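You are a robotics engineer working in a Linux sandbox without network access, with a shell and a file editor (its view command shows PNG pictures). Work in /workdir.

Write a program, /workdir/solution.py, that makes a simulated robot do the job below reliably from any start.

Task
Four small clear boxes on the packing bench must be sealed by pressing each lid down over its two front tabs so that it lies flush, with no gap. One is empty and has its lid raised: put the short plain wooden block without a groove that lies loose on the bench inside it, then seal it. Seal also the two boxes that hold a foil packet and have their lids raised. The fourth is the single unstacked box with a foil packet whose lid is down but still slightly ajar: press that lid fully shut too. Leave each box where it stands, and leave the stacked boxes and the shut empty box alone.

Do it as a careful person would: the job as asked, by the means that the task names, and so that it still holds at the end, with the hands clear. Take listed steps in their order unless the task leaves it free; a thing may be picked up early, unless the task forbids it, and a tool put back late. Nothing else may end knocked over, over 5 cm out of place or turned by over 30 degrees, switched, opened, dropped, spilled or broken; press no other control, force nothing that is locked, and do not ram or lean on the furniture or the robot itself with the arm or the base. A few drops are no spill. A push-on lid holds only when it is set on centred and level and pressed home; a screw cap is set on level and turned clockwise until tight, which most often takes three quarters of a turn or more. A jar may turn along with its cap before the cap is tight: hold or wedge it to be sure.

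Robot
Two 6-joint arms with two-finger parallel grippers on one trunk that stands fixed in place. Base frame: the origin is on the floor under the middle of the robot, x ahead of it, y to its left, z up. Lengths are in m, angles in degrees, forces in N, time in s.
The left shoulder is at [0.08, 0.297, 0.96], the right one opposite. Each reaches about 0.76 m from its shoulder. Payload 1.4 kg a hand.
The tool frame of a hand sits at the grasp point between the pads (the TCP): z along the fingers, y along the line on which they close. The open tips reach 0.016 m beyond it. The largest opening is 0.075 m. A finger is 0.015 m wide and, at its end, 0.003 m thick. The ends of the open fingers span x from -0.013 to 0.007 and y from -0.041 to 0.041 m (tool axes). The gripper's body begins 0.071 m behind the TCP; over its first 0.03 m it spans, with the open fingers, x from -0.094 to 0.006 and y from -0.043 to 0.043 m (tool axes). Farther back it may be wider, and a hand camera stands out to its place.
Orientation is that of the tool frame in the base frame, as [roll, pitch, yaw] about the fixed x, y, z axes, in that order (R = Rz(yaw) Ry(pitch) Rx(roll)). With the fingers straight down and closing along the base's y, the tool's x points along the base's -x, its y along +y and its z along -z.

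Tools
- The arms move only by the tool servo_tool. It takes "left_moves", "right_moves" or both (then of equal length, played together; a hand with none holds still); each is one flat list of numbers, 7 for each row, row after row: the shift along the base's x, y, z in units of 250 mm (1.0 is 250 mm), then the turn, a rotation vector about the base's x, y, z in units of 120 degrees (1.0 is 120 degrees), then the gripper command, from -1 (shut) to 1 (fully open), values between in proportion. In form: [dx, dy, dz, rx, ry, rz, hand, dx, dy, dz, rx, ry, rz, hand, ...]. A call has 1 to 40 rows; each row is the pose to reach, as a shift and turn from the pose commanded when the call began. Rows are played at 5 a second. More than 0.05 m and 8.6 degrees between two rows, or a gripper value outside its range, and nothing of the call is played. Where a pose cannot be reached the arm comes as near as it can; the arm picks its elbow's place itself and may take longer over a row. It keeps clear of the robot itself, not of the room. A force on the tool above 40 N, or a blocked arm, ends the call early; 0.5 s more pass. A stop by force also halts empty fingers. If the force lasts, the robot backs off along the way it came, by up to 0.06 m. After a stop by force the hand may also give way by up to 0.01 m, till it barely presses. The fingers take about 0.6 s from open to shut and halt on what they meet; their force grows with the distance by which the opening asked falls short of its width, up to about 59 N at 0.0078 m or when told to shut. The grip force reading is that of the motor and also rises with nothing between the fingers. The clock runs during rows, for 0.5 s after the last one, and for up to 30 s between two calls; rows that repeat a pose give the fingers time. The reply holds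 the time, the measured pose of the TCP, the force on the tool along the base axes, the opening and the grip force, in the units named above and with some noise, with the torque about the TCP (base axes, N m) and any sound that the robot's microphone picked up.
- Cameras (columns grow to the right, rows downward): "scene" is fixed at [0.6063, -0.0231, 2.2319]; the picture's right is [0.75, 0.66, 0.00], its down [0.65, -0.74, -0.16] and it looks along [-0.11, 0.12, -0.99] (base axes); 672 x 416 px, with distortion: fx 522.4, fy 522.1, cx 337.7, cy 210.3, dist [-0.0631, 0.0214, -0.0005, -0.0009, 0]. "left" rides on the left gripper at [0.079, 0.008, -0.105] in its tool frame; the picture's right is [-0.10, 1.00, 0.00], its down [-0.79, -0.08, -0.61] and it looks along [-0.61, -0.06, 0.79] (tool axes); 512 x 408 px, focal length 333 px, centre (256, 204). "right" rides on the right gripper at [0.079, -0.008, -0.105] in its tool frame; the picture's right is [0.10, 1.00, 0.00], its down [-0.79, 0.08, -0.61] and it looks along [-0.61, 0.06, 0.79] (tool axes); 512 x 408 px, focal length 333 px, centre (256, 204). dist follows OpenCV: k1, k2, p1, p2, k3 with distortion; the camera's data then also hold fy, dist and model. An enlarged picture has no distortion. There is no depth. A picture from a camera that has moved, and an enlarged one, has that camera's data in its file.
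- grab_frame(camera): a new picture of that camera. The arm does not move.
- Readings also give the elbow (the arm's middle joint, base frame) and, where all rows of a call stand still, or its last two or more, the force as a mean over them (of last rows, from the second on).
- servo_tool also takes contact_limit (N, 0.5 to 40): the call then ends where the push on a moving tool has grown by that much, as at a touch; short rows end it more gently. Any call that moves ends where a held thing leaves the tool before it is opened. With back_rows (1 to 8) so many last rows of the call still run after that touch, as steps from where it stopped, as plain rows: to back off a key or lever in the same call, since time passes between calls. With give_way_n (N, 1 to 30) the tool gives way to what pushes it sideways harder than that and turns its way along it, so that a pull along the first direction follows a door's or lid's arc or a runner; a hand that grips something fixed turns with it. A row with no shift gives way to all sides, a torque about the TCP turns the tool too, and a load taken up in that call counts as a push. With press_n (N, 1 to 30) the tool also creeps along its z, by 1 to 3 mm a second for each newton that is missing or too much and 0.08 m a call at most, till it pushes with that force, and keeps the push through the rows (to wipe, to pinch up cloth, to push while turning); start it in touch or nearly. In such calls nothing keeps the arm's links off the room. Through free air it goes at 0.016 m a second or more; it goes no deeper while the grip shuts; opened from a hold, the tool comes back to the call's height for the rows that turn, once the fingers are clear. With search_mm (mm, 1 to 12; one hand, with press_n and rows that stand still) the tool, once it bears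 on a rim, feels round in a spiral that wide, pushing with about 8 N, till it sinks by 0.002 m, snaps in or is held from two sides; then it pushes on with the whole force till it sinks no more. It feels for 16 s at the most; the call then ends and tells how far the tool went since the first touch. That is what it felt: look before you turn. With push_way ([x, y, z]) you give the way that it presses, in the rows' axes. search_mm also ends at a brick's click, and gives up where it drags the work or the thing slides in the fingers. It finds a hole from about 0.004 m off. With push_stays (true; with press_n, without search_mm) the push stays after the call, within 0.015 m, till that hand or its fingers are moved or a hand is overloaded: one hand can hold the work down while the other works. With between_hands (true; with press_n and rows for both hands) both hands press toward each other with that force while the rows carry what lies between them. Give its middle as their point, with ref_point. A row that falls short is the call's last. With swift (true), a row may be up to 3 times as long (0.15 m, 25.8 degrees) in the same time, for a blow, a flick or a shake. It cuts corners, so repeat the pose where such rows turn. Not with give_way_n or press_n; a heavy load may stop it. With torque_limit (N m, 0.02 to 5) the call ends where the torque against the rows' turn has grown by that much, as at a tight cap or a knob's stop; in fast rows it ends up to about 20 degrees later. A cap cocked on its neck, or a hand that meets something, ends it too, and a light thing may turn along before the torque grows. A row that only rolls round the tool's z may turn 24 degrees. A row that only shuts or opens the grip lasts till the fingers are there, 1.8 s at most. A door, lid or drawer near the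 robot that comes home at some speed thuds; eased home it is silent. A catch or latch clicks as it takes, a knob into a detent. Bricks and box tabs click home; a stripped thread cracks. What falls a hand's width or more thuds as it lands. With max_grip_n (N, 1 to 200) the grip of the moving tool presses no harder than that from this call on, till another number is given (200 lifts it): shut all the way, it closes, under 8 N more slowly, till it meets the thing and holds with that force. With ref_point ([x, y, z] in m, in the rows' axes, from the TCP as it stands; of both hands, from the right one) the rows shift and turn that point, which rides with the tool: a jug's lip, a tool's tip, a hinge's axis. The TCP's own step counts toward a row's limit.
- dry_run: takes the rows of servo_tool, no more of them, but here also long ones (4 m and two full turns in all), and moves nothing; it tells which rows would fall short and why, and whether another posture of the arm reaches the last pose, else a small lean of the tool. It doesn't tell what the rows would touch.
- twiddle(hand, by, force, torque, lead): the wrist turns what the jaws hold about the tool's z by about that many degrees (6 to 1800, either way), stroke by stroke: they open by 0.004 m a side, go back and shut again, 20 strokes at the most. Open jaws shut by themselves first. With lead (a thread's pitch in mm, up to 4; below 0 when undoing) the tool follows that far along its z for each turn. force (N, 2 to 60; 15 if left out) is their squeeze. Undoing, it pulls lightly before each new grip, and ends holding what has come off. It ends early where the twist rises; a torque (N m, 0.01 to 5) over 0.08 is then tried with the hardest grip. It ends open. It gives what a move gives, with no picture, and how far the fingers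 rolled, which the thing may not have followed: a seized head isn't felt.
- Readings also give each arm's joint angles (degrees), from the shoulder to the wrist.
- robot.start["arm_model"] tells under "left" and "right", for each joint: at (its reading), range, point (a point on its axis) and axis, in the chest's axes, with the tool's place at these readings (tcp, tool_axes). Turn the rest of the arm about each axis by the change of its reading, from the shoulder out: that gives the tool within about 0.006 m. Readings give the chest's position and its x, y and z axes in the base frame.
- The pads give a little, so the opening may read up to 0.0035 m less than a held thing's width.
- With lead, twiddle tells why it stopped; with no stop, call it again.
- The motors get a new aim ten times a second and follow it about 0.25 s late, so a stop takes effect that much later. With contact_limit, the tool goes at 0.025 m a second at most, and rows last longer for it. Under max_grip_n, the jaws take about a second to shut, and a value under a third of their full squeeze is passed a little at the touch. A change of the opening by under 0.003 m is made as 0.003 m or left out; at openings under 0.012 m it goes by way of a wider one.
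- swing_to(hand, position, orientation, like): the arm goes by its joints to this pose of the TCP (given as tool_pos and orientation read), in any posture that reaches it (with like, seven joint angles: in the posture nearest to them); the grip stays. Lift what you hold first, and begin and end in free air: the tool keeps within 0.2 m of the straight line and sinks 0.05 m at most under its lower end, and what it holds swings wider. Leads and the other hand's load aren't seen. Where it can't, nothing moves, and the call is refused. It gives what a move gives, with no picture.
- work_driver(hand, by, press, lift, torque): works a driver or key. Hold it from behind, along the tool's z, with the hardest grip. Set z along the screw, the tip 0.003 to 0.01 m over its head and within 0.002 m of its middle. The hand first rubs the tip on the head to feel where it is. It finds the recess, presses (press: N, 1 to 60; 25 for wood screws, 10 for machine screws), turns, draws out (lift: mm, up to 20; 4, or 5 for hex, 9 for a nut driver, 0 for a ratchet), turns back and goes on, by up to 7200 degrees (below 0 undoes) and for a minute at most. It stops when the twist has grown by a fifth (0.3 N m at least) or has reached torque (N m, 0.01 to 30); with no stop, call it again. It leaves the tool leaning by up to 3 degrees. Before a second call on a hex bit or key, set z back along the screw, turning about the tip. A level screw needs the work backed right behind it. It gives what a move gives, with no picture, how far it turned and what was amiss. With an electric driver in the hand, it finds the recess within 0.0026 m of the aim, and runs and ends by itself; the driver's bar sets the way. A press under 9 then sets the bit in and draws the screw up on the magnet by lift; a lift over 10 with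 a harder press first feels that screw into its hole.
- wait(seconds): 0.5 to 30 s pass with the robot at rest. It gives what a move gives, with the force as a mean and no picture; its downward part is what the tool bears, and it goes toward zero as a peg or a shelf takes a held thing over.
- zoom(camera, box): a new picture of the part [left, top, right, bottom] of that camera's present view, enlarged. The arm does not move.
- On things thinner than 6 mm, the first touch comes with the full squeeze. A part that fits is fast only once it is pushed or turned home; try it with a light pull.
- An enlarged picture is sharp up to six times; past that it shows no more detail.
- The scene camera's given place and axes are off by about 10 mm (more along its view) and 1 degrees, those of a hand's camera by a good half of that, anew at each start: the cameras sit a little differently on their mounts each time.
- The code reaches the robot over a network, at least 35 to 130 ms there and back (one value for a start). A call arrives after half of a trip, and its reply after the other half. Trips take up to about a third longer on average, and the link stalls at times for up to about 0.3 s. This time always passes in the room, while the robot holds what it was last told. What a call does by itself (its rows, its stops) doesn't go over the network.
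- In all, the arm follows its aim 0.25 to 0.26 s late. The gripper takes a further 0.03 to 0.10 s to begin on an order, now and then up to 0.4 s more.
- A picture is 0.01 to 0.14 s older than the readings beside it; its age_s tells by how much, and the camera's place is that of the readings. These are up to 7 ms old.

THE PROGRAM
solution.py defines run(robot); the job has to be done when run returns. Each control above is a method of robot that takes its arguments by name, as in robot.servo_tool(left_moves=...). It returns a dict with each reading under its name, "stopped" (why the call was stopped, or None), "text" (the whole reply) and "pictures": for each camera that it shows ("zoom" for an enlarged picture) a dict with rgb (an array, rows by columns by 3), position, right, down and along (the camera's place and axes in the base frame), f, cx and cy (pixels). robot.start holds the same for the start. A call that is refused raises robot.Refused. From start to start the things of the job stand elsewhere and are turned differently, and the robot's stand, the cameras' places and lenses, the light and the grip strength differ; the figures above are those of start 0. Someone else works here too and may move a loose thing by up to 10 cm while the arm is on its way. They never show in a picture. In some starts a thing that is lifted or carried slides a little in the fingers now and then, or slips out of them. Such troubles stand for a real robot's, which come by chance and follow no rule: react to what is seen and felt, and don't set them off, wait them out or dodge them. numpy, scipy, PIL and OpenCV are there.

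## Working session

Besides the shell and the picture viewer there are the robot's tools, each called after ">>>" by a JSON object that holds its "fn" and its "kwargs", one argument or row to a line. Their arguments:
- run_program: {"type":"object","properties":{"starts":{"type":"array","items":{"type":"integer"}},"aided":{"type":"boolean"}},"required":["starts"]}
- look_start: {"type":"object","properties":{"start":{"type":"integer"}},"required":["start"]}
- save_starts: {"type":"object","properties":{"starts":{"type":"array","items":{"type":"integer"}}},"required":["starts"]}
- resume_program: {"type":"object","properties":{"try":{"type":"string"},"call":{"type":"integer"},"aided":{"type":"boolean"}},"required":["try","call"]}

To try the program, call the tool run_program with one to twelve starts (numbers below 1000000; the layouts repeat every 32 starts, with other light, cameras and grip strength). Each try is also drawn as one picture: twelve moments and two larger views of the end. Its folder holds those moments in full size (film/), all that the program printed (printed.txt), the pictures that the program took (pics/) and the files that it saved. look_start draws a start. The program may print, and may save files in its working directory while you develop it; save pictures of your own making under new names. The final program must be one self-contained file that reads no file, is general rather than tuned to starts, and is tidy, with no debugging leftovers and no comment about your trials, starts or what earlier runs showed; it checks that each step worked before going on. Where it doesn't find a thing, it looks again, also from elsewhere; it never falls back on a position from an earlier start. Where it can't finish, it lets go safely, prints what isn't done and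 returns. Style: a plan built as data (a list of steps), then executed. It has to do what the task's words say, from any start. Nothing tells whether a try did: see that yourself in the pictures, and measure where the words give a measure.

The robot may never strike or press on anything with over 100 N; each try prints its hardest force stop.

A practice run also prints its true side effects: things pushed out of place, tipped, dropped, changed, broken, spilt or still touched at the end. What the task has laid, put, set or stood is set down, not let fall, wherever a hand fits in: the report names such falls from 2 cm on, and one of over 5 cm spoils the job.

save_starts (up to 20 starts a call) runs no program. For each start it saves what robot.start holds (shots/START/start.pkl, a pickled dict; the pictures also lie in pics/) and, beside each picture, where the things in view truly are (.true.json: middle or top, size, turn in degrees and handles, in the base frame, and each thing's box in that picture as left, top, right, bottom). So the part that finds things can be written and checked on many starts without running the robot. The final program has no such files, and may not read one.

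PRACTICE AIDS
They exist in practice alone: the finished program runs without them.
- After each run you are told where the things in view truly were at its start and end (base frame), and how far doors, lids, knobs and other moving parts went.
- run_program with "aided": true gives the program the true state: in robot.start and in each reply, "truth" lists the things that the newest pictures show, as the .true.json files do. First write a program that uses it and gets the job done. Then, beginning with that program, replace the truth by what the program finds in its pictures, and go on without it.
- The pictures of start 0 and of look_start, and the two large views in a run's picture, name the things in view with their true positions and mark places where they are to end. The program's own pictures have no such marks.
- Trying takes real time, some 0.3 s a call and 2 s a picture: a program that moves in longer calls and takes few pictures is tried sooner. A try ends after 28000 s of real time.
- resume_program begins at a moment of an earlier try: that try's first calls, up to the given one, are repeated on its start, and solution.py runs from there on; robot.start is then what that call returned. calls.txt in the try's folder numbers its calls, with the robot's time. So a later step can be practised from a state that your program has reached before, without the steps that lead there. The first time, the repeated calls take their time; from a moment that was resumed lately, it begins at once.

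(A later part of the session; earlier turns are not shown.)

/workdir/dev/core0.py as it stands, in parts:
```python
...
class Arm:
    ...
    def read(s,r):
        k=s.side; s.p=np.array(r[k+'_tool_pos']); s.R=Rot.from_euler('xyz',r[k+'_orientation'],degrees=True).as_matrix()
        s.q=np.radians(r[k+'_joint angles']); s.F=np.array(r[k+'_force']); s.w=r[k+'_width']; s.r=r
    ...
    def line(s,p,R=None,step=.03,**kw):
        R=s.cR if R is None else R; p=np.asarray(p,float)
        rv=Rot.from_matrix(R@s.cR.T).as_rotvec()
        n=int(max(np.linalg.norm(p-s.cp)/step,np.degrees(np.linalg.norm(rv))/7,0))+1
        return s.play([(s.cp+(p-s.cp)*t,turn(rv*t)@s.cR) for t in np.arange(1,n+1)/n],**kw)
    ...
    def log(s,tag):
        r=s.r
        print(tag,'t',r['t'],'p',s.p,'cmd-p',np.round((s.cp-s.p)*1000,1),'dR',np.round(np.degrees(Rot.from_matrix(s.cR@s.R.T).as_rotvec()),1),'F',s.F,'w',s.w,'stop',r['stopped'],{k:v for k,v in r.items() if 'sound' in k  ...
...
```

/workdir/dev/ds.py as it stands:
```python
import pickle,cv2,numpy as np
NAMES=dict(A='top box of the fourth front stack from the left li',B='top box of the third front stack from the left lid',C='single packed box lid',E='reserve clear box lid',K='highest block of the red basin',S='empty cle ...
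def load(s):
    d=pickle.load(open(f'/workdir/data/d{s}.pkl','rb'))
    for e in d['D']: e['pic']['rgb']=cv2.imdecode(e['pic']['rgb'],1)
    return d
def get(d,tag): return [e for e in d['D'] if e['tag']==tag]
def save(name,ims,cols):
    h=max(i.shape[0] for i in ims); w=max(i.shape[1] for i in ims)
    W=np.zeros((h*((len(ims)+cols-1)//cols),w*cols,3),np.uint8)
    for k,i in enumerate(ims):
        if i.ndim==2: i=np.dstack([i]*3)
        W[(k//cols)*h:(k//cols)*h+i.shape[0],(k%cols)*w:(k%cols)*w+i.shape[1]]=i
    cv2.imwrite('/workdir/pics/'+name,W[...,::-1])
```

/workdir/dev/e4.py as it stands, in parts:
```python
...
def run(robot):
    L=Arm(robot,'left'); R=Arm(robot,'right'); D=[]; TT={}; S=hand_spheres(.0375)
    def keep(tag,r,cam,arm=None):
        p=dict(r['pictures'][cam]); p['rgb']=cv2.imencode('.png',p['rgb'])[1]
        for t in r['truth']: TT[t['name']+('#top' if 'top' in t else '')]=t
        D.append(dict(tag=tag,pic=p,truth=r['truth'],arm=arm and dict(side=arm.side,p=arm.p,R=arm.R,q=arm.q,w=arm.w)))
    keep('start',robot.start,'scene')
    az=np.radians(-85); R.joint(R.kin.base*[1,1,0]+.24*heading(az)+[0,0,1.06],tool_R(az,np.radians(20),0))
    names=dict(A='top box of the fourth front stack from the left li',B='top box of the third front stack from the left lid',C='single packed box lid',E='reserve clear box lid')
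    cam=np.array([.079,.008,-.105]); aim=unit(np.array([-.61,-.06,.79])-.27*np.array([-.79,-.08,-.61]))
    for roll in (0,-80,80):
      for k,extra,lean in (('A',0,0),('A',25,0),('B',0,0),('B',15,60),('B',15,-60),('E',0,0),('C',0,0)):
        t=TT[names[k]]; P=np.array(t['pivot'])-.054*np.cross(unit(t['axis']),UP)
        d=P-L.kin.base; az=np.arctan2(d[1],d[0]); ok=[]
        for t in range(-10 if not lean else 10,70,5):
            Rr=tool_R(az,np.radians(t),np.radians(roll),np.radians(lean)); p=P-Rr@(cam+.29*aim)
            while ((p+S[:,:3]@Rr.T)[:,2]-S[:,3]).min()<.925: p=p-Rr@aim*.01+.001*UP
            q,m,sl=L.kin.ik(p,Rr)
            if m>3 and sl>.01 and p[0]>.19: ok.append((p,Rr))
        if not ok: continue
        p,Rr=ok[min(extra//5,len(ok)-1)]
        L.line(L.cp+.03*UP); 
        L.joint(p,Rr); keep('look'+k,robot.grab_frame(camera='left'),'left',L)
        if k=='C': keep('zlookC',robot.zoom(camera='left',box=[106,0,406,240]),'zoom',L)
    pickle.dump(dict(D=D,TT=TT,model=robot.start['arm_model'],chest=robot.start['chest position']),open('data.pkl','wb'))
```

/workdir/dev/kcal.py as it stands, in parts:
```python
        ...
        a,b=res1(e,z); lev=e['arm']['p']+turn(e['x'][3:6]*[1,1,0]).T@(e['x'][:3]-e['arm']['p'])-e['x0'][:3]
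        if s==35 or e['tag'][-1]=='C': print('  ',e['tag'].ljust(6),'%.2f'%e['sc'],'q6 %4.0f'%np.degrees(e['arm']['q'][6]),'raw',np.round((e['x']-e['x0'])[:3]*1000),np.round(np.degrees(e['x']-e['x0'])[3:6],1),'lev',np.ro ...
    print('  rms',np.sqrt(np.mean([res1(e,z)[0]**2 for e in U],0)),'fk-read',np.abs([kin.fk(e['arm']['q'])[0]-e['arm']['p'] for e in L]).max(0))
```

View /workdir/pics/m0.png

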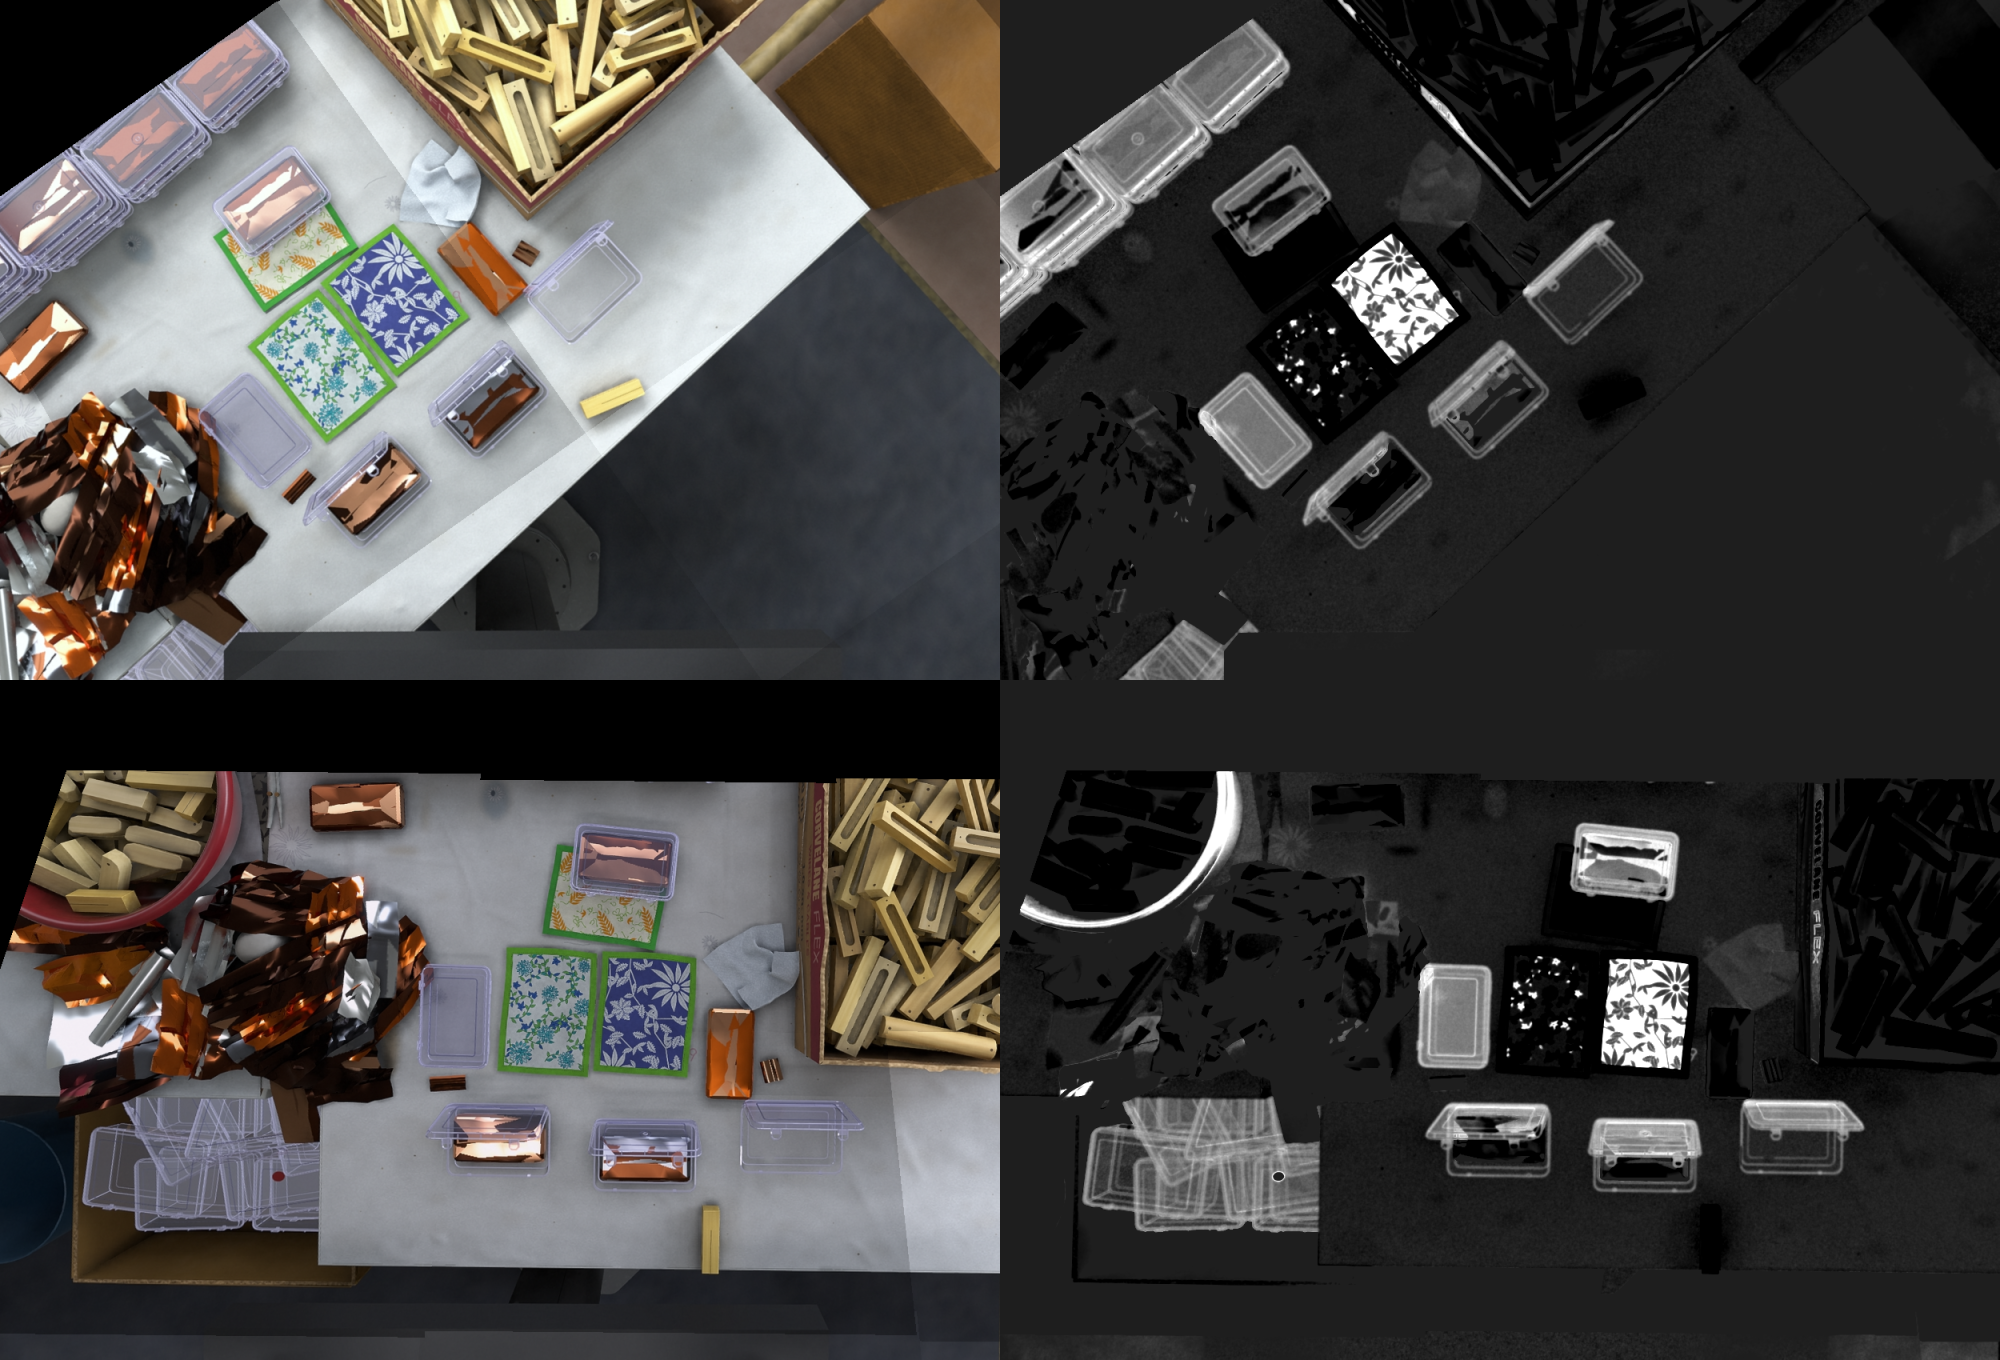

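```bash
mkdir -p /workdir/src && cd /workdir/src && cat > p0_head.py <<'E'
"""Put the loose block into the empty clear box, then seal the four boxes.

The overhead camera finds the things, a hand camera measures each one again just before it is
touched, and every step of the plan is checked by sight, by the grip's width or by the click of
the tabs.  Lengths are in metres and angles in radians.
"""
from dataclasses import dataclass
from itertools import product

import cv2
import numpy as np
from scipy.spatial.transform import Rotation

DEG = np.pi / 180
UP = np.array([0.0, 0.0, 1.0])

BENCH = 0.76                                # nominal height of the bench top
BLOCK = np.array([0.095, 0.025, 0.022])     # length, width and height of the block
HINGE = 0.052                               # from a box's middle back to its hinge
HALF_WIDTH = 0.0755                         # half of a box's length along the hinge
RIM = 0.027                                 # height of rim and hinge over the box's foot
LID_TOP = 0.008                             # height of a shut lid's face over the hinge


class Trouble(Exception):
    """A step cannot go on as planned."""


# ---------------------------------------------------------------- geometry

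def unit(vector):
    vector = np.asarray(vector, float)
    return vector / np.linalg.norm(vector, axis=-1, keepdims=True)


def heading(angle):
    return np.array([np.cos(angle), np.sin(angle), 0.0])


def bearing(vector):
    return np.arctan2(vector[1], vector[0])


def wrap(angle, period=2 * np.pi):
    return (angle + period / 2) % period - period / 2


def turn(rotation_vector):
    return Rotation.from_rotvec(rotation_vector).as_matrix()


def turn_of(matrix):
    return Rotation.from_matrix(matrix).as_rotvec()


E
cat > p1_vision.py <<'E'
# ---------------------------------------------------------------- pictures

DIRECTIONS = 12                             # line directions that are told apart in a picture


class View:
    """A picture without distortion, and the camera that took it."""

    def __init__(self, picture):
        self.rgb = picture["rgb"]
        self.position = np.array(picture["position"], float)
        self.axes = np.column_stack([picture["right"], picture["down"], picture["along"]])
        self.focal = picture["f"]
        self.centre = np.array([picture["cx"], picture["cy"]]) - 0.5

    def matrix(self):
        lens = np.array([[self.focal, 0, self.centre[0]], [0, self.focal, self.centre[1]], UP])
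        return lens @ np.linalg.inv(self.axes)

    def project(self, points):
        seen = (points - self.position) @ self.axes
        return self.centre + self.focal * seen[..., :2] / np.maximum(seen[..., 2:], 0.01)

    def rays(self, pixels):
        return (pixels - self.centre) / self.focal @ self.axes[:, :2].T + self.axes[:, 2]

    def on_level(self, pixels, height):
        rays = self.rays(pixels)
        return self.position + rays * (height - self.position[2]) / np.minimum(rays[..., 2:], -0.01)

    @cached_property
    def colour(self):
        """Logarithmic colour, balanced so that the grey bench is zero."""
        logs = np.log(cv2.GaussianBlur(self.rgb.astype(np.float32), (0, 0), 0.6) + 20)
        light = logs.mean(2)
        grey = (light >= np.median(light)) & (np.ptp(logs, axis=2) < 0.2)
        return logs - np.median(logs[grey | ~grey.any()], axis=0)

    @cached_property
    def tint(self):
        """How much of the plastic's faint lavender each pixel shows."""
        tint = self.colour @ np.float32([0.3, -1.0, 0.7])
        return np.clip(tint, -0.02, 0.3) * np.clip((self.colour.mean(2) + 0.9) / 0.3, 0, 1)

    @cached_property
    def lines(self):
        """For each direction, a map from 0 to 1 of thin lavender lines: the edges of the boxes."""
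        rows, columns = np.mgrid[-9:10, -9:10].astype(np.float32)
        maps = []
        for angle in np.arange(DIRECTIONS) * np.pi / DIRECTIONS:
            along = columns * np.cos(angle) + rows * np.sin(angle)
            across = rows * np.cos(angle) - columns * np.sin(angle)
            kernels = [np.exp(-along ** 2 / 18 - (across - side) ** 2) for side in (0, 3, -3)]
            middle, *sides = (cv2.filter2D(self.tint, -1, k / k.sum()) for k in kernels)
            steps = middle - np.array(sides)
            ridge = np.maximum(steps.min(0) + 0.15 * np.minimum(steps.max(0), 0.08) - 0.002, 0)
            maps.append(ridge / (ridge + 0.015) * np.clip(middle / 0.02, 0, 1))
        return np.array(maps, np.float32)

    @cached_property
    def coarse_lines(self):
        return np.array([cv2.pyrDown(each) for each in self.lines])

    def strokes(self, points, tangents):
        """The pixels and the direction numbers of short pieces of line."""
        pixels = self.project(points)
        way = self.project(points + 0.002 * tangents) - pixels
        return pixels, np.round(np.arctan2(way[..., 1], way[..., 0]) * DIRECTIONS / np.pi) % DIRECTIONS

    def support(self, points, tangents):
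        """How well the picture shows each piece of line of each of several outlines."""
        pixels, direction = self.strokes(points, tangents)
        height, width = self.rgb.shape[:2]
        column, row = np.moveaxis(pixels, -1, 0).astype(np.float32)
        row = np.where((row >= 0) & (row < height - 1), row + np.float32(direction * height), -9)
        return cv2.remap(self.lines.reshape(-1, width), column, row, cv2.INTER_LINEAR)

    def votes(self, points, tangents, anchor):
        """The support of one outline with its anchor at every second pixel of the picture."""
        pixels, direction = self.strokes(points, tangents)
        offsets = np.round((pixels - self.project(anchor)) / 2).astype(int)
        total = np.zeros_like(self.coarse_lines[0])
        height, width = total.shape
        for (du, dv), k in zip(offsets, direction.astype(int)):
            if abs(du) < width and abs(dv) < height:
                source = self.coarse_lines[k, max(dv, 0):height + dv, max(du, 0):width + du]
                total[max(-dv, 0):height - dv, max(-du, 0):width - du] += source
        return total / len(points)

    def sample(self, image, points):
        pixels = self.project(points).astype(np.float32)[None]
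        return cv2.remap(np.float32(image), pixels, None, cv2.INTER_LINEAR)[0]


def maximise(score, start, spread, samples=150, rounds=16):
    """Cross-entropy search; score rates many vectors at once.  Gives the best score and vector."""
    random = np.random.default_rng(0)
    mean, cover = start, np.diag(np.square(spread))
    best = score(start[None])[0], start
    for _ in range(rounds):
        tried = random.multivariate_normal(mean, cover, samples, method="eigh")
        scores = score(tried)
        elite = np.argsort(-scores)[:samples // 10]
        if scores[elite[0]] > best[0]:
            best = scores[elite[0]], tried[elite[0]]
        steps = tried[elite] - mean
        mean, cover = tried[elite].mean(0), 0.3 * cover + 0.7 * steps.T @ steps / len(elite)
    return best


# ---------------------------------------------------------------- the boxes

# The edges of a box as rounded rectangles: half depth, half width, corner radius, height over the hinge.
EDGES = {
    "rim": (0.0508, 0.0755, 0.0125, -0.0022),
    "foot": (0.0462, 0.0714, 0.0102, -0.0244),
    "floor": (0.0362, 0.0615, 0.0072, -0.0266),
    "lid rim": (0.0505, 0.0758, 0.0135, 0.0007),
    "lid top": (0.0480, 0.0727, 0.0117, 0.0065),
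    "lid panel": (0.0343, 0.0573, 0.0068, 0.0075),
}


class Outline:
    """Points and tangents along some of a box's edges.

    A pose is the middle of the rim (3), the box's tilt about x and y, the bearing of its hinge
    side and the lid's angle.
    """

    def __init__(self, names):
        points, tangents, on_lid = [], [], []
        for name, side in product(names, range(4)):
            depth, width, radius, height = EDGES[name]
            out, half, count = (width, depth, 10) if side % 2 else (depth, width, 16)
            pieces = [(y, 0.0) for y in np.linspace(radius - half, half - radius, count)]
            pieces += [(half - radius, 30 * DEG), (half - radius, 60 * DEG)]
            quarter = turn(UP * side * 90 * DEG)
            for y, angle in pieces:
                points.append(quarter @ ([out - radius, y, height] + radius * heading(angle)))
                tangents.append(quarter @ heading(angle + 90 * DEG))
                on_lid.append(name.startswith("lid"))
        self.points = np.array(points) - [HINGE, 0, 0]
        self.tangents, self.on_lid = np.array(tangents), np.array(on_lid)

    def at(self, poses):
        body = turn(poses[:, 3:6] * [1, 1, 0]) @ turn(poses[:, 3:6] * UP)
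        lid = body @ turn(poses[:, 6:] * [0, 1, 0])
        points, tangents = (
            np.concatenate([each[~self.on_lid] @ body.swapaxes(1, 2),
                            each[self.on_lid] @ lid.swapaxes(1, 2)], axis=1)
            for each in (self.points, self.tangents))
        return points + (poses[:, :3] + HINGE * body[:, :, 0])[:, None], tangents

    def match(self, view, poses):
        return view.support(*self.at(poses)).mean(1)

    def votes(self, view, pose):
        points, tangents = self.at(pose[None])
        return view.votes(points[0], tangents[0], pose[:3])


RIM_OUTLINE = Outline(["rim"])
EMPTY_OUTLINE = Outline(EDGES)
FILLED_OUTLINE = Outline([name for name in EDGES if name != "floor"])


@dataclass(eq=False)
class Box:
    middle: np.ndarray                      # of the rim
    yaw: float                              # bearing from the middle to the hinge
    lid: float                              # 0 when shut
    score: float = 0.0
    foil: bool = True
    sealed: bool = False

    @property
    def axes(self):
        return turn(UP * self.yaw)

    @property
    def raised(self):
        return self.lid > 20 * DEG

    def points(self, local):
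        return self.middle + np.asarray(local) @ self.axes.T

    def on_lid(self, angle, radius, sideways=0.0, above=0.0):
        """A point over the outer face of the lid, with the lid at the given angle."""
        return self.points([HINGE, 0, 0] + turn([0, angle, 0]) @ [-radius, sideways, LID_TOP + above])


def grid(half_x, half_y, height, step=0.004):
    xs, ys = (np.linspace(-half, half, int(2 * half / step) + 1) for half in (half_x, half_y))
    return np.array(list(product(xs, ys, [height])))


def find_boxes(view):
    """Every box in a view from straight above, the best match first."""
    below = np.r_[view.position[:2], BENCH + RIM]
    yaws = np.arange(0, 180, 4) * DEG
    votes = np.array([RIM_OUTLINE.votes(view, np.r_[below, 0, 0, yaw, 0]) for yaw in yaws])
    best, boxes = votes.max(0), []
    for _ in range(24):
        row, column = np.unravel_index(best.argmax(), best.shape)
        cv2.circle(best, (int(column), int(row)), 18, 0, -1)
        middle = view.on_level(2.0 * np.array([column, row]), BENCH + RIM)
        yaw = yaws[votes[:, row, column].argmax()]
        fits = [maximise(lambda poses: FILLED_OUTLINE.match(view, poses),
                         np.r_[middle, 0, 0, yaw + flip, lid],
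                         [0.003, 0.003, 0.006, 0, 0, 1.5 * DEG, play], 80, 10)
                for flip in (0, np.pi) for lid, play in ((2 * DEG, 0), (82 * DEG, 3 * DEG))]
        score, pose = max(fits, key=lambda fit: fit[0])
        boxes.append(Box(pose[:3], pose[5], pose[6], score))
    boxes.sort(key=lambda box: -box.score)
    kept = []
    for box in boxes:
        if all(np.linalg.norm((box.middle - other.middle)[:2]) > 0.09 for other in kept):
            kept.append(box)
    return kept


E
sed -i 's/^from itertools/from functools import cached_property\nfrom itertools/' p0_head.py
cat > /workdir/dev/lib.py <<'E'
import glob,sys
sys.path.insert(0,'/workdir/dev')
for f in sorted(glob.glob('/workdir/src/p*.py')): exec(compile(open(f).read(),f,'exec'))
from ds import *
np.set_printoptions(precision=3,suppress=True,linewidth=200)
def true_x(d,k):
    t=d['TT'][NAMES[k]]; back=np.cross(unit(t['axis']),UP)
    return np.r_[np.array(t['pivot'])-.052*back,0,0,np.arctan2(back[1],back[0]),np.radians(t['now'])]
def draw(v,x,im=None,sc=1,O=None,col=(255,0,0)):
    if im is None: im=cv2.resize(v.rgb,None,fx=sc,fy=sc,interpolation=cv2.INTER_CUBIC)
    O=O or FILLED_OUTLINE
    for p,l in zip((v.project(O.at(x[None])[0][0])+.5)*sc-.5,O.on_lid): cv2.circle(im,tuple(np.round(p).astype(int).tolist()),1 if sc>1 else 0,(0,160,255) if l else col,-1)
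    return im
def top0(tiles,res=.0012):
    pos=np.array(tiles[0]['position']); x0,x1,y0,y1=.08,1.1,-.7,.8
    w,h=int((y1-y0)/res),int((x1-x0)/res)
    v=View(dict(rgb=np.zeros((h,w,3),np.uint8),position=pos,right=[0,-1,0],down=[-1,0,0],along=[0,0,-1],f=(pos[2]-.787)/res,cx=(y1-pos[1])/res,cy=(x1-pos[0])/res))
    for t in tiles: cv2.warpPerspective(t['rgb'],v.matrix()@np.linalg.inv(View(t).matrix()),(w,h),v.rgb,cv2.INTER_LINEAR,cv2.BORDER_TRANSPARENT)
    return v
E
cd /workdir/dev && cat > /tmp/a.py <<'E'
import sys,time; sys.path.insert(0,'/workdir/dev')
from lib import *
for s in (0,3,9,15,21,22):
    d=load(s); v=top0([e['pic'] for e in get(d,'tile')]); t=time.time(); B=find_boxes(v); print(s,time.time()-t,v.position)
    for b in B:
        n=[k for k in 'ABCES' if np.linalg.norm((true_x(d,k)[:3]-b.middle)[:2])<.04]
        inner=b.points(grid(.03,.055,-.006)); red=v.sample(v.colour[...,0]-v.colour[...,1],inner)
        g=grid(.09,.115,0); g=g[(abs(g[:,0])>.066)|(abs(g[:,1])>.09)]
        print('  ',n,b.middle,'yaw %.0f lid %.0f sc %.2f red %.2f  around %.2f'%(wrap(b.yaw)/DEG,b.lid/DEG,b.score,(red>.1).mean(),(v.sample(v.tint,b.points(g))>.04).mean()),[(np.round((b.middle-true_x(d,k)[:3])*1000),round(wrap(b.yaw-true_x(d,k)[5])/DEG,1)) for k in n])
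E
python3 /tmp/a.py
```

```text
0 3.901942491531372 [ 0.606 -0.023  2.232]
   ['C'] [0.766 0.468 0.788] yaw 44 lid 2 sc 0.35 red 0.73  around 0.00 [(array([17., 17., -2.]), np.float64(-0.6))]
   ['S'] [0.419 0.452 0.79 ] yaw 138 lid 2 sc 0.29 red 0.00  around 0.01 [(array([13., 15.,  3.]), np.float64(179.4))]
   ['E'] [ 0.688 -0.021  0.784] yaw 48 lid 85 sc 0.27 red 0.00  around 0.00 [(array([12.,  8., -3.]), np.float64(-1.0))]
   [] [0.638 0.27  0.741] yaw 133 lid 81 sc 0.26 red 0.00  around 0.01 []
   ['A'] [0.347 0.261 0.797] yaw -132 lid 2 sc 0.25 red 0.97  around 0.01 [(array([12., 11., 10.]), np.float64(178.7))]
   [] [1.028 0.659 0.827] yaw -132 lid 2 sc 0.25 red 0.00  around 0.47 []
   [] [0.828 0.699 0.799] yaw 47 lid 2 sc 0.22 red 0.58  around 0.76 []
   [] [0.958 0.57  0.784] yaw 49 lid 69 sc 0.22 red 0.82  around 0.61 []
   ['B'] [0.501 0.104 0.792] yaw 49 lid 79 sc 0.22 red 0.59  around 0.00 [(array([12., 11.,  5.]), np.float64(-0.7))]
   [] [0.714 0.791 0.783] yaw -133 lid 87 sc 0.18 red 0.26  around 0.30 []
   [] [0.932 0.788 0.774] yaw -132 lid 94 sc 0.18 red 0.04  around 0.39 []
   [] [0.841 0.556 0.752] yaw 47 lid 2 sc 0.14 red 0.00  around 0.54 []
3 3.813120126724243 [0.687 0.266 1.754]
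   ['S'] [0.594 0.421 0.762] yaw -91 lid 2 sc 0.43 red 0.00  around 0.01 [(array([ -3.,  13., -25.]), np.float64(0.1))]
   ['C'] [0.833 0.167 0.766] yaw -5 lid 2 sc 0.40 red 0.95  around 0.00 [(array([  3.,  12., -24.]), np.float64(0.3))]
   ['A'] [0.409 0.35  0.774] yaw 0 lid 79 sc 0.38 red 0.56  around 0.00 [(array([ -0.,  10., -13.]), np.float64(0.4))]
   ['B'] [0.389 0.13  0.768] yaw -0 lid 80 sc 0.37 red 0.50  around 0.01 [(array([  1.,  10., -19.]), np.float64(-0.1))]
   ['E'] [ 0.412 -0.097  0.767] yaw -1 lid 84 sc 0.34 red 0.00  around 0.05 [(array([  4.,  10., -20.]), np.float64(0.6))]
   [] [0.607 0.141 0.782] yaw -94 lid 79 sc 0.31 red 0.00  around 0.00 []
   [] [0.364 0.699 0.796] yaw 9 lid 2 sc 0.21 red 0.05  around 0.24 []
   [] [0.504 0.115 0.782] yaw -180 lid 76 sc 0.21 red 0.00  around 0.35 []
   [] [0.54  0.325 0.791] yaw 90 lid 83 sc 0.17 red 0.00  around 0.36 []
   [] [0.932 0.156 0.778] yaw 175 lid 78 sc 0.16 red 0.00  around 0.22 []
   [] [0.716 0.144 0.801] yaw 107 lid 85 sc 0.13 red 0.07  around 0.35 []
9 3.8213603496551514 [ 0.747 -0.167  1.811]Traceback (most recent call last):
  File "/tmp/a.py", line 6, in <module>
    n=[k for k in 'ABCES' if np.linalg.norm((true_x(d,k)[:3]-b.middle)[:2])<.04]
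                                             ~~~~~~^^^^^
  File "/workdir/dev/lib.py", line 7, in true_x
    t=d['TT'][NAMES[k]]; back=np.cross(unit(t['axis']),UP)
      ~~~~~~~^^^^^^^^^^
KeyError: 'empty clear box lid'
```

```bash
cd /workdir/dev && ls /tmp/kf.pkl && python3 kcal.py | grep -E "dq|rms"; cat > /tmp/a.py <<'E'
import sys,time; sys.path.insert(0,'/workdir/dev')
from lib import *
ims=[]
for s in (35,46,54):
    d=load(s); L=[e for e in d['D'] if e['tag'].startswith('look')]
    m=np.median([e['pic']['rgb'] for e in L],0).astype(np.uint8); e=L[0]; v=View(e['pic']); a=e['arm']
    print(s,a['R'].T@(v.position-a['p']),a['R'].T@v.axes[:,2],v.focal,a['w'])
    sc=4; im=cv2.resize(((m/255)**.6*255).astype(np.uint8),None,fx=sc,fy=sc,interpolation=cv2.INTER_CUBIC)
    for sg in (-1,1):
        for P,c in (([.007,.0375,.016],(255,0,0)),([-.013,.0375,.016],(0,255,0)),([.007,.041,.016],(0,0,255)),([0,.0375,0],(255,255,0))):
            u=(v.project(a['p']+a['R']@(np.array(P)*[1,sg,1]))+.5)*sc-.5; cv2.circle(im,tuple(np.round(u).astype(int).tolist()),3,c,-1)
    ims.append(im[140*sc:260*sc,80*sc:440*sc])
save('m0.png',ims,1)
E
python3 /tmp/a.py
```

```text
/tmp/kf.pkl
35 dq [ 1.3  -0.82  1.92 -2.92  2.43  1.2 ] mount [-3.4 -1.1  1.3] [-0.67 -0.22 -0.01]
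  rms [1.8554 1.0555 2.5054 0.5831 0.6666 0.2948] fk-read [0.0005 0.0006 0.0005]
46 dq [-1.54  2.54 -5.5   7.95 -0.12  0.87] mount [-1.4 -0.2 13.5] [ 0.06 -0.69 -0.02]
  rms [8.0694 9.1063 3.5346 0.7624 0.5436 0.7097] fk-read [0.0005 0.0005 0.0008]
54 dq [ 0.63  0.07  0.44 -0.84  0.99 -1.38] mount [-2.5  5.9 -2.3] [-0.24 -0.22 -0.04]
  rms [1.1722 1.5736 1.3417 0.4124 0.4411 0.2029] fk-read [0.0007 0.0007 0.0008]
35 [ 0.079  0.008 -0.104] [-0.61 -0.06  0.79] 332.7 0.0749
46 [ 0.079  0.008 -0.104] [-0.61  -0.058  0.79 ] 332.7 0.0751
54 [ 0.079  0.008 -0.103] [-0.608 -0.058  0.792] 332.7 0.0749
```

View /workdir/pics/m0.png

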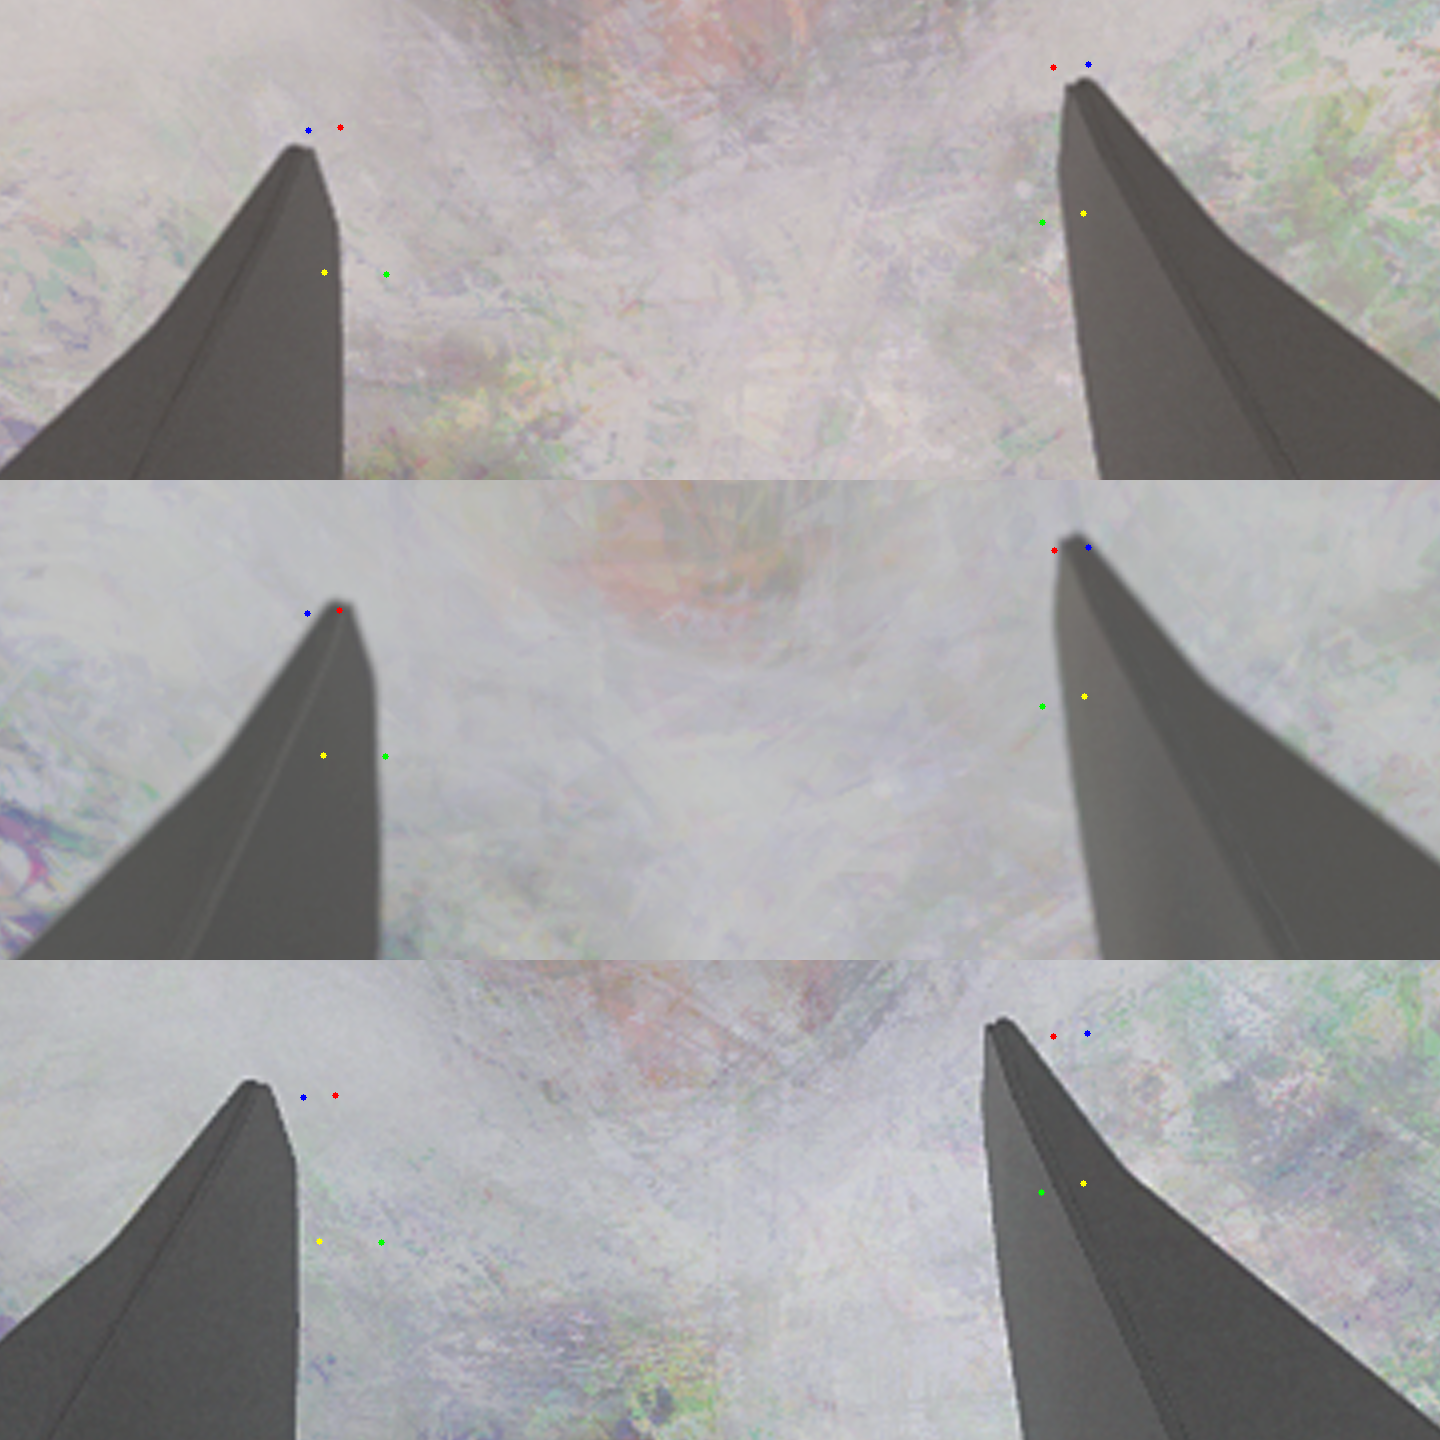

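```bash
cd /workdir/dev && cat > /tmp/a.py <<'E'
import sys,time; sys.path.insert(0,'/workdir/dev')
from lib import *
from scipy.optimize import least_squares
obs={35:(0,[(298,143),(1085,77)],[[(315,149),(339,228),(344,470)],[(1066,87),(1058,170),(1101,475)]],[[(284,151),(153,325),(2,468)],[(1098,85),(1225,238),(1438,400)]]),
46:(480,[(338,600),(1077,533)],[[(353,606),(375,680),(380,955)],[(1059,543),(1054,625),(1097,955)]],[[(322,607),(215,768),(22,955)],[(1092,541),(1205,680),(1438,862)]]),
54:(960,[(253,1079),(1003,1017)],[[(271,1086),(296,1163),(295,1435)],[(985,1025),(980,1105),(1021,1435)]],[[(239,1086),(112,1248),(2,1338)],[(1016,1025),(1130,1170),(1438,1425)]])}
for s,(y0,apex,inner,outer) in obs.items():
    d=load(s); e=[e for e in d['D'] if e['tag'].startswith('look')][0]; v=View(e['pic']); a=e['arm']
    v.position=a['R'].T@(v.position-a['p']); v.axes=a['R'].T@v.axes
    px=lambda q:(np.array(q)-[0,y0]+.5)/4-.5+[80,140]
    T=np.array([[.0065,-.0392,.016],[.0065,.0392,.016]])
    r=least_squares(lambda m:(v.project(T-m)-px(apex)).ravel(),np.zeros(3)); v.position+=r.x; print(s,r.x*1000,r.fun)
    for sg,i,o in zip((-1,1),inner,outer):
        ra=v.rays(px(i)); print('  in ',((v.position+ra*((sg*.0375-v.position[1])/ra[:,1:2]))*1000).round(1).tolist())
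        ra=v.rays(px(o)); print('  out',((v.position+ra*((.0065-v.position[0])/ra[:,0:1]))*1000).round(1).tolist())
E
python3 /tmp/a.py; sed -i 's/if s==35 or/if s==46 or/' kcal.py; python3 kcal.py | sed -n '/^46/,/^54/p'
```

```text
35 [-3.32   0.285  7.135] [ 0.007  0.085 -0.007 -0.082]
  in  [[5.9, -37.5, 15.5], [-3.6, -37.5, 15.0], [-20.6, -37.5, -3.5]]
  out [[6.5, -40.3, 14.7], [6.5, -45.1, -11.4], [6.5, -51.5, -27.2]]
  in  [[5.4, 37.5, 16.2], [-4.9, 37.5, 16.8], [-23.3, 37.5, -8.5]]
  out [[6.5, 40.0, 14.3], [6.5, 44.4, -10.8], [6.5, 52.9, -30.5]]
46 [-0.722 -1.142 -2.166] [-0.05  -0.589  0.048  0.57 ]
  in  [[5.9, -37.5, 15.0], [-3.7, -37.5, 14.9], [-23.8, -37.5, -7.8]]
  out [[6.5, -40.6, 14.3], [6.5, -44.3, -12.3], [6.5, -53.2, -34.3]]
  in  [[5.4, 37.5, 16.5], [-4.5, 37.5, 16.0], [-26.6, 37.5, -11.9]]
  out [[6.5, 40.4, 14.6], [6.5, 44.4, -10.6], [6.5, 54.0, -34.9]]
54 [-2.777  6.711 -0.722] [ 0.     0.003 -0.    -0.003]
  in  [[5.5, -37.5, 15.8], [-4.2, -37.5, 15.4], [-23.3, -37.5, -7.1]]
  out [[6.5, -40.4, 14.7], [6.5, -44.5, -11.7], [6.5, -49.8, -22.9]]
  in  [[5.4, 37.5, 16.5], [-5.1, 37.5, 17.6], [-25.8, 37.5, -11.4]]
  out [[6.5, 40.2, 14.2], [6.5, 45.1, -11.6], [6.5, 57.6, -42.3]]
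46 dq [-1.54  2.54 -5.5   7.95 -0.12  0.87] mount [-1.4 -0.2 13.5] [ 0.06 -0.69 -0.02]
   lookA  0.21 q6   -0 raw [ 6. 13. -6.] [ 1.  -3.7 -2.4] lev [-4. 10. -7.] res [-16.   13.6  -4.4  -0.3   0.4   0. ] tcp err [-10.   4.  16.]
   lookA  0.24 q6   -1 raw [10. 12. 10.] [ 2.  -4.6 -2.9] lev [-0.  7.  3.] res [-4.4 15.1  6.   0.4 -0.6 -0.5] tcp err [-9.  2. 14.]
   lookB  0.23 q6    0 raw [  6. -14.  -6.] [-2.3 -3.3 -2.6] lev [-3. -8. -7.] res [-9.   0.6 -4.1 -0.6  0.6 -0.1] tcp err [-5. 10. 15.]
   lookB  0.23 q6   36 raw [ -2. -32.   4.] [-3.5 -2.1 -1.9] lev [ -7. -23.   0.] res [-2.  -6.9  5.6 -0.1  0.1  0.2] tcp err [-0.  9. 16.]
   lookB  0.24 q6  -37 raw [12.  4. -2.] [ 1.  -5.8 -2.2] lev [-4.  1. -5.] res [-0.9  1.4  1.7 -0.  -1.   0.4] tcp err [-6.  5. 17.]
   lookE  0.33 q6   -1 raw [  1. -28.   9.] [-3.2 -2.  -2.6] lev [ -4. -20.   4.] res [-4.  -4.9 -0.9 -0.3  1.1 -0.1] tcp err [-2. 17.  8.]
   lookC  0.23 q6   -1 raw [22. -6. 32.] [ 0.5 -5.4 -2.1] lev [11. -7. 14.] res [12.4 14.3  4.5  0.4 -1.   0.1] tcp err [-10.  15.  -4.]
   zlookC 0.27 q6   -1 raw [19. -6. 33.] [ 0.7 -4.9 -2.2] lev [ 9. -7. 17.] res [ 9.3 14.8  5.6  0.6 -0.6  0. ] tcp err [-10.  15.  -4.]
   lookA  0.23 q6   78 raw [ 8.  9. -4.] [ 0.4 -5.2 -2.2] lev [-5.  8. -2.] res [-17.1  13.   -2.2  -0.4  -0.5   0.1] tcp err [-9.  6. 13.]
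   lookA  0.24 q6   78 raw [13. 11. 11.] [ 2.2 -4.8 -2.2] lev [2. 5. 4.] res [-5.6 17.2  4.9  1.  -0.1  0.3] tcp err [-7.  4. 12.]
   lookB  0.24 q6   79 raw [  6. -19.  -5.] [-3.2 -3.7 -2.5] lev [ -3. -11.  -3.] res [-9.6  0.9 -3.1 -0.7  0.4 -0.2] tcp err [-3. 10. 13.]
   lookB  0.19 q6  105 raw [  6. -33.   3.] [-1.6 -2.8  0.5] lev [ -0. -29.   0.] res [ 2.  -5.3  2.2  2.2  0.2  2.9] tcp err [ 0. 10. 12.]
   lookB  0.29 q6   45 raw [10. -1.  1.] [-0.4 -5.7 -2.4] lev [-5. -0. -3.] res [ 0.2  2.6  1.  -0.4 -0.8  0.2] tcp err [-1.  6. 15.]
   lookE  0.35 q6   78 raw [ -1. -33.   9.] [-4.7 -3.  -2.5] lev [ -8. -21.   5.] res [-4.3 -5.8 -1.4 -0.9 -0.1 -0. ] tcp err [ 1. 15.  6.]
   lookC  0.21 q6   81 raw [30. -7. 21.] [ 2.6  0.6 -0.2] lev [ 31. -13.  22.] res [16.3 20.6 -9.   3.1  5.4  2.3] tcp err [-7. 16. -6.]
   zlookC 0.21 q6   81 raw [27. -9. 24.] [ 1.3  0.4 -1.6] lev [ 28. -12.  24.] res [14.1 18.6 -6.3  1.8  5.3  0.9] tcp err [-7. 16. -6.]
   lookA  0.29 q6  -78 raw [ 9. 16. -5.] [ 2.2 -5.  -2.4] lev [-3. 10. -3.] res [-15.3  12.3  -2.8   0.4  -0.4   0.2] tcp err [-12.   5.  13.]
   lookA  0.24 q6  -79 raw [13. 15. 13.] [ 3.4 -4.9 -2.3] lev [1. 7. 7.] res [-4.5 13.7  6.7  1.1 -0.4 -0.1] tcp err [-10.   4.  11.]
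   lookB  0.19 q6  -78 raw [ 11. -14.  -4.] [-1.2 -5.  -2.5] lev [ -2. -10.  -3.] res [-8.9 -0.4 -2.3  0.4 -0.3  0.1] tcp err [-6. 12. 13.]
   lookB  0.26 q6  -46 raw [  3. -28.   4.] [-3.3 -2.8 -2.4] lev [ -4. -20.   0.] res [-0.7 -8.6  2.3 -0.4  0.3 -0.2] tcp err [ 1.  9. 15.]
   lookB  0.22 q6 -105 raw [18. -2.  1.] [ 0.7 -6.3 -2.2] lev [ 2. -4.  2.] res [-0.6 -1.6  1.5  0.3 -0.7  0.1] tcp err [-7.  8. 11.]
   lookE  0.32 q6  -79 raw [  5. -31.   8.] [-3.7 -4.3 -2.4] lev [ -5. -22.   5.] res [-4.8 -7.5 -2.5 -0.5 -0.4  0. ] tcp err [-1. 19.  5.]
   lookC  0.16 q6  -81 raw [ 33. -13.  18.] [-1.7  3.  -5.3] lev [40. -9. 24.] res [ 16.4   3.5 -12.2  -2.8   7.8  -3.4] tcp err [-12.  17.  -7.]
   zlookC 0.22 q6  -81 raw [26. -4. 33.] [ 1.  -4.5 -2.2] lev [16. -7. 23.] res [11.4 11.8  3.3  0.3  0.6 -0.4] tcp err [-12.  17.  -7.]
  rms [8.0694 9.1063 3.5346 0.7624 0.5436 0.7097] fk-read [0.0005 0.0005 0.0008]
54 dq [ 0.63  0.07  0.44 -0.84  0.99 -1.38] mount [-2.5  5.9 -2.3] [-0.24 -0.22 -0.04]
```

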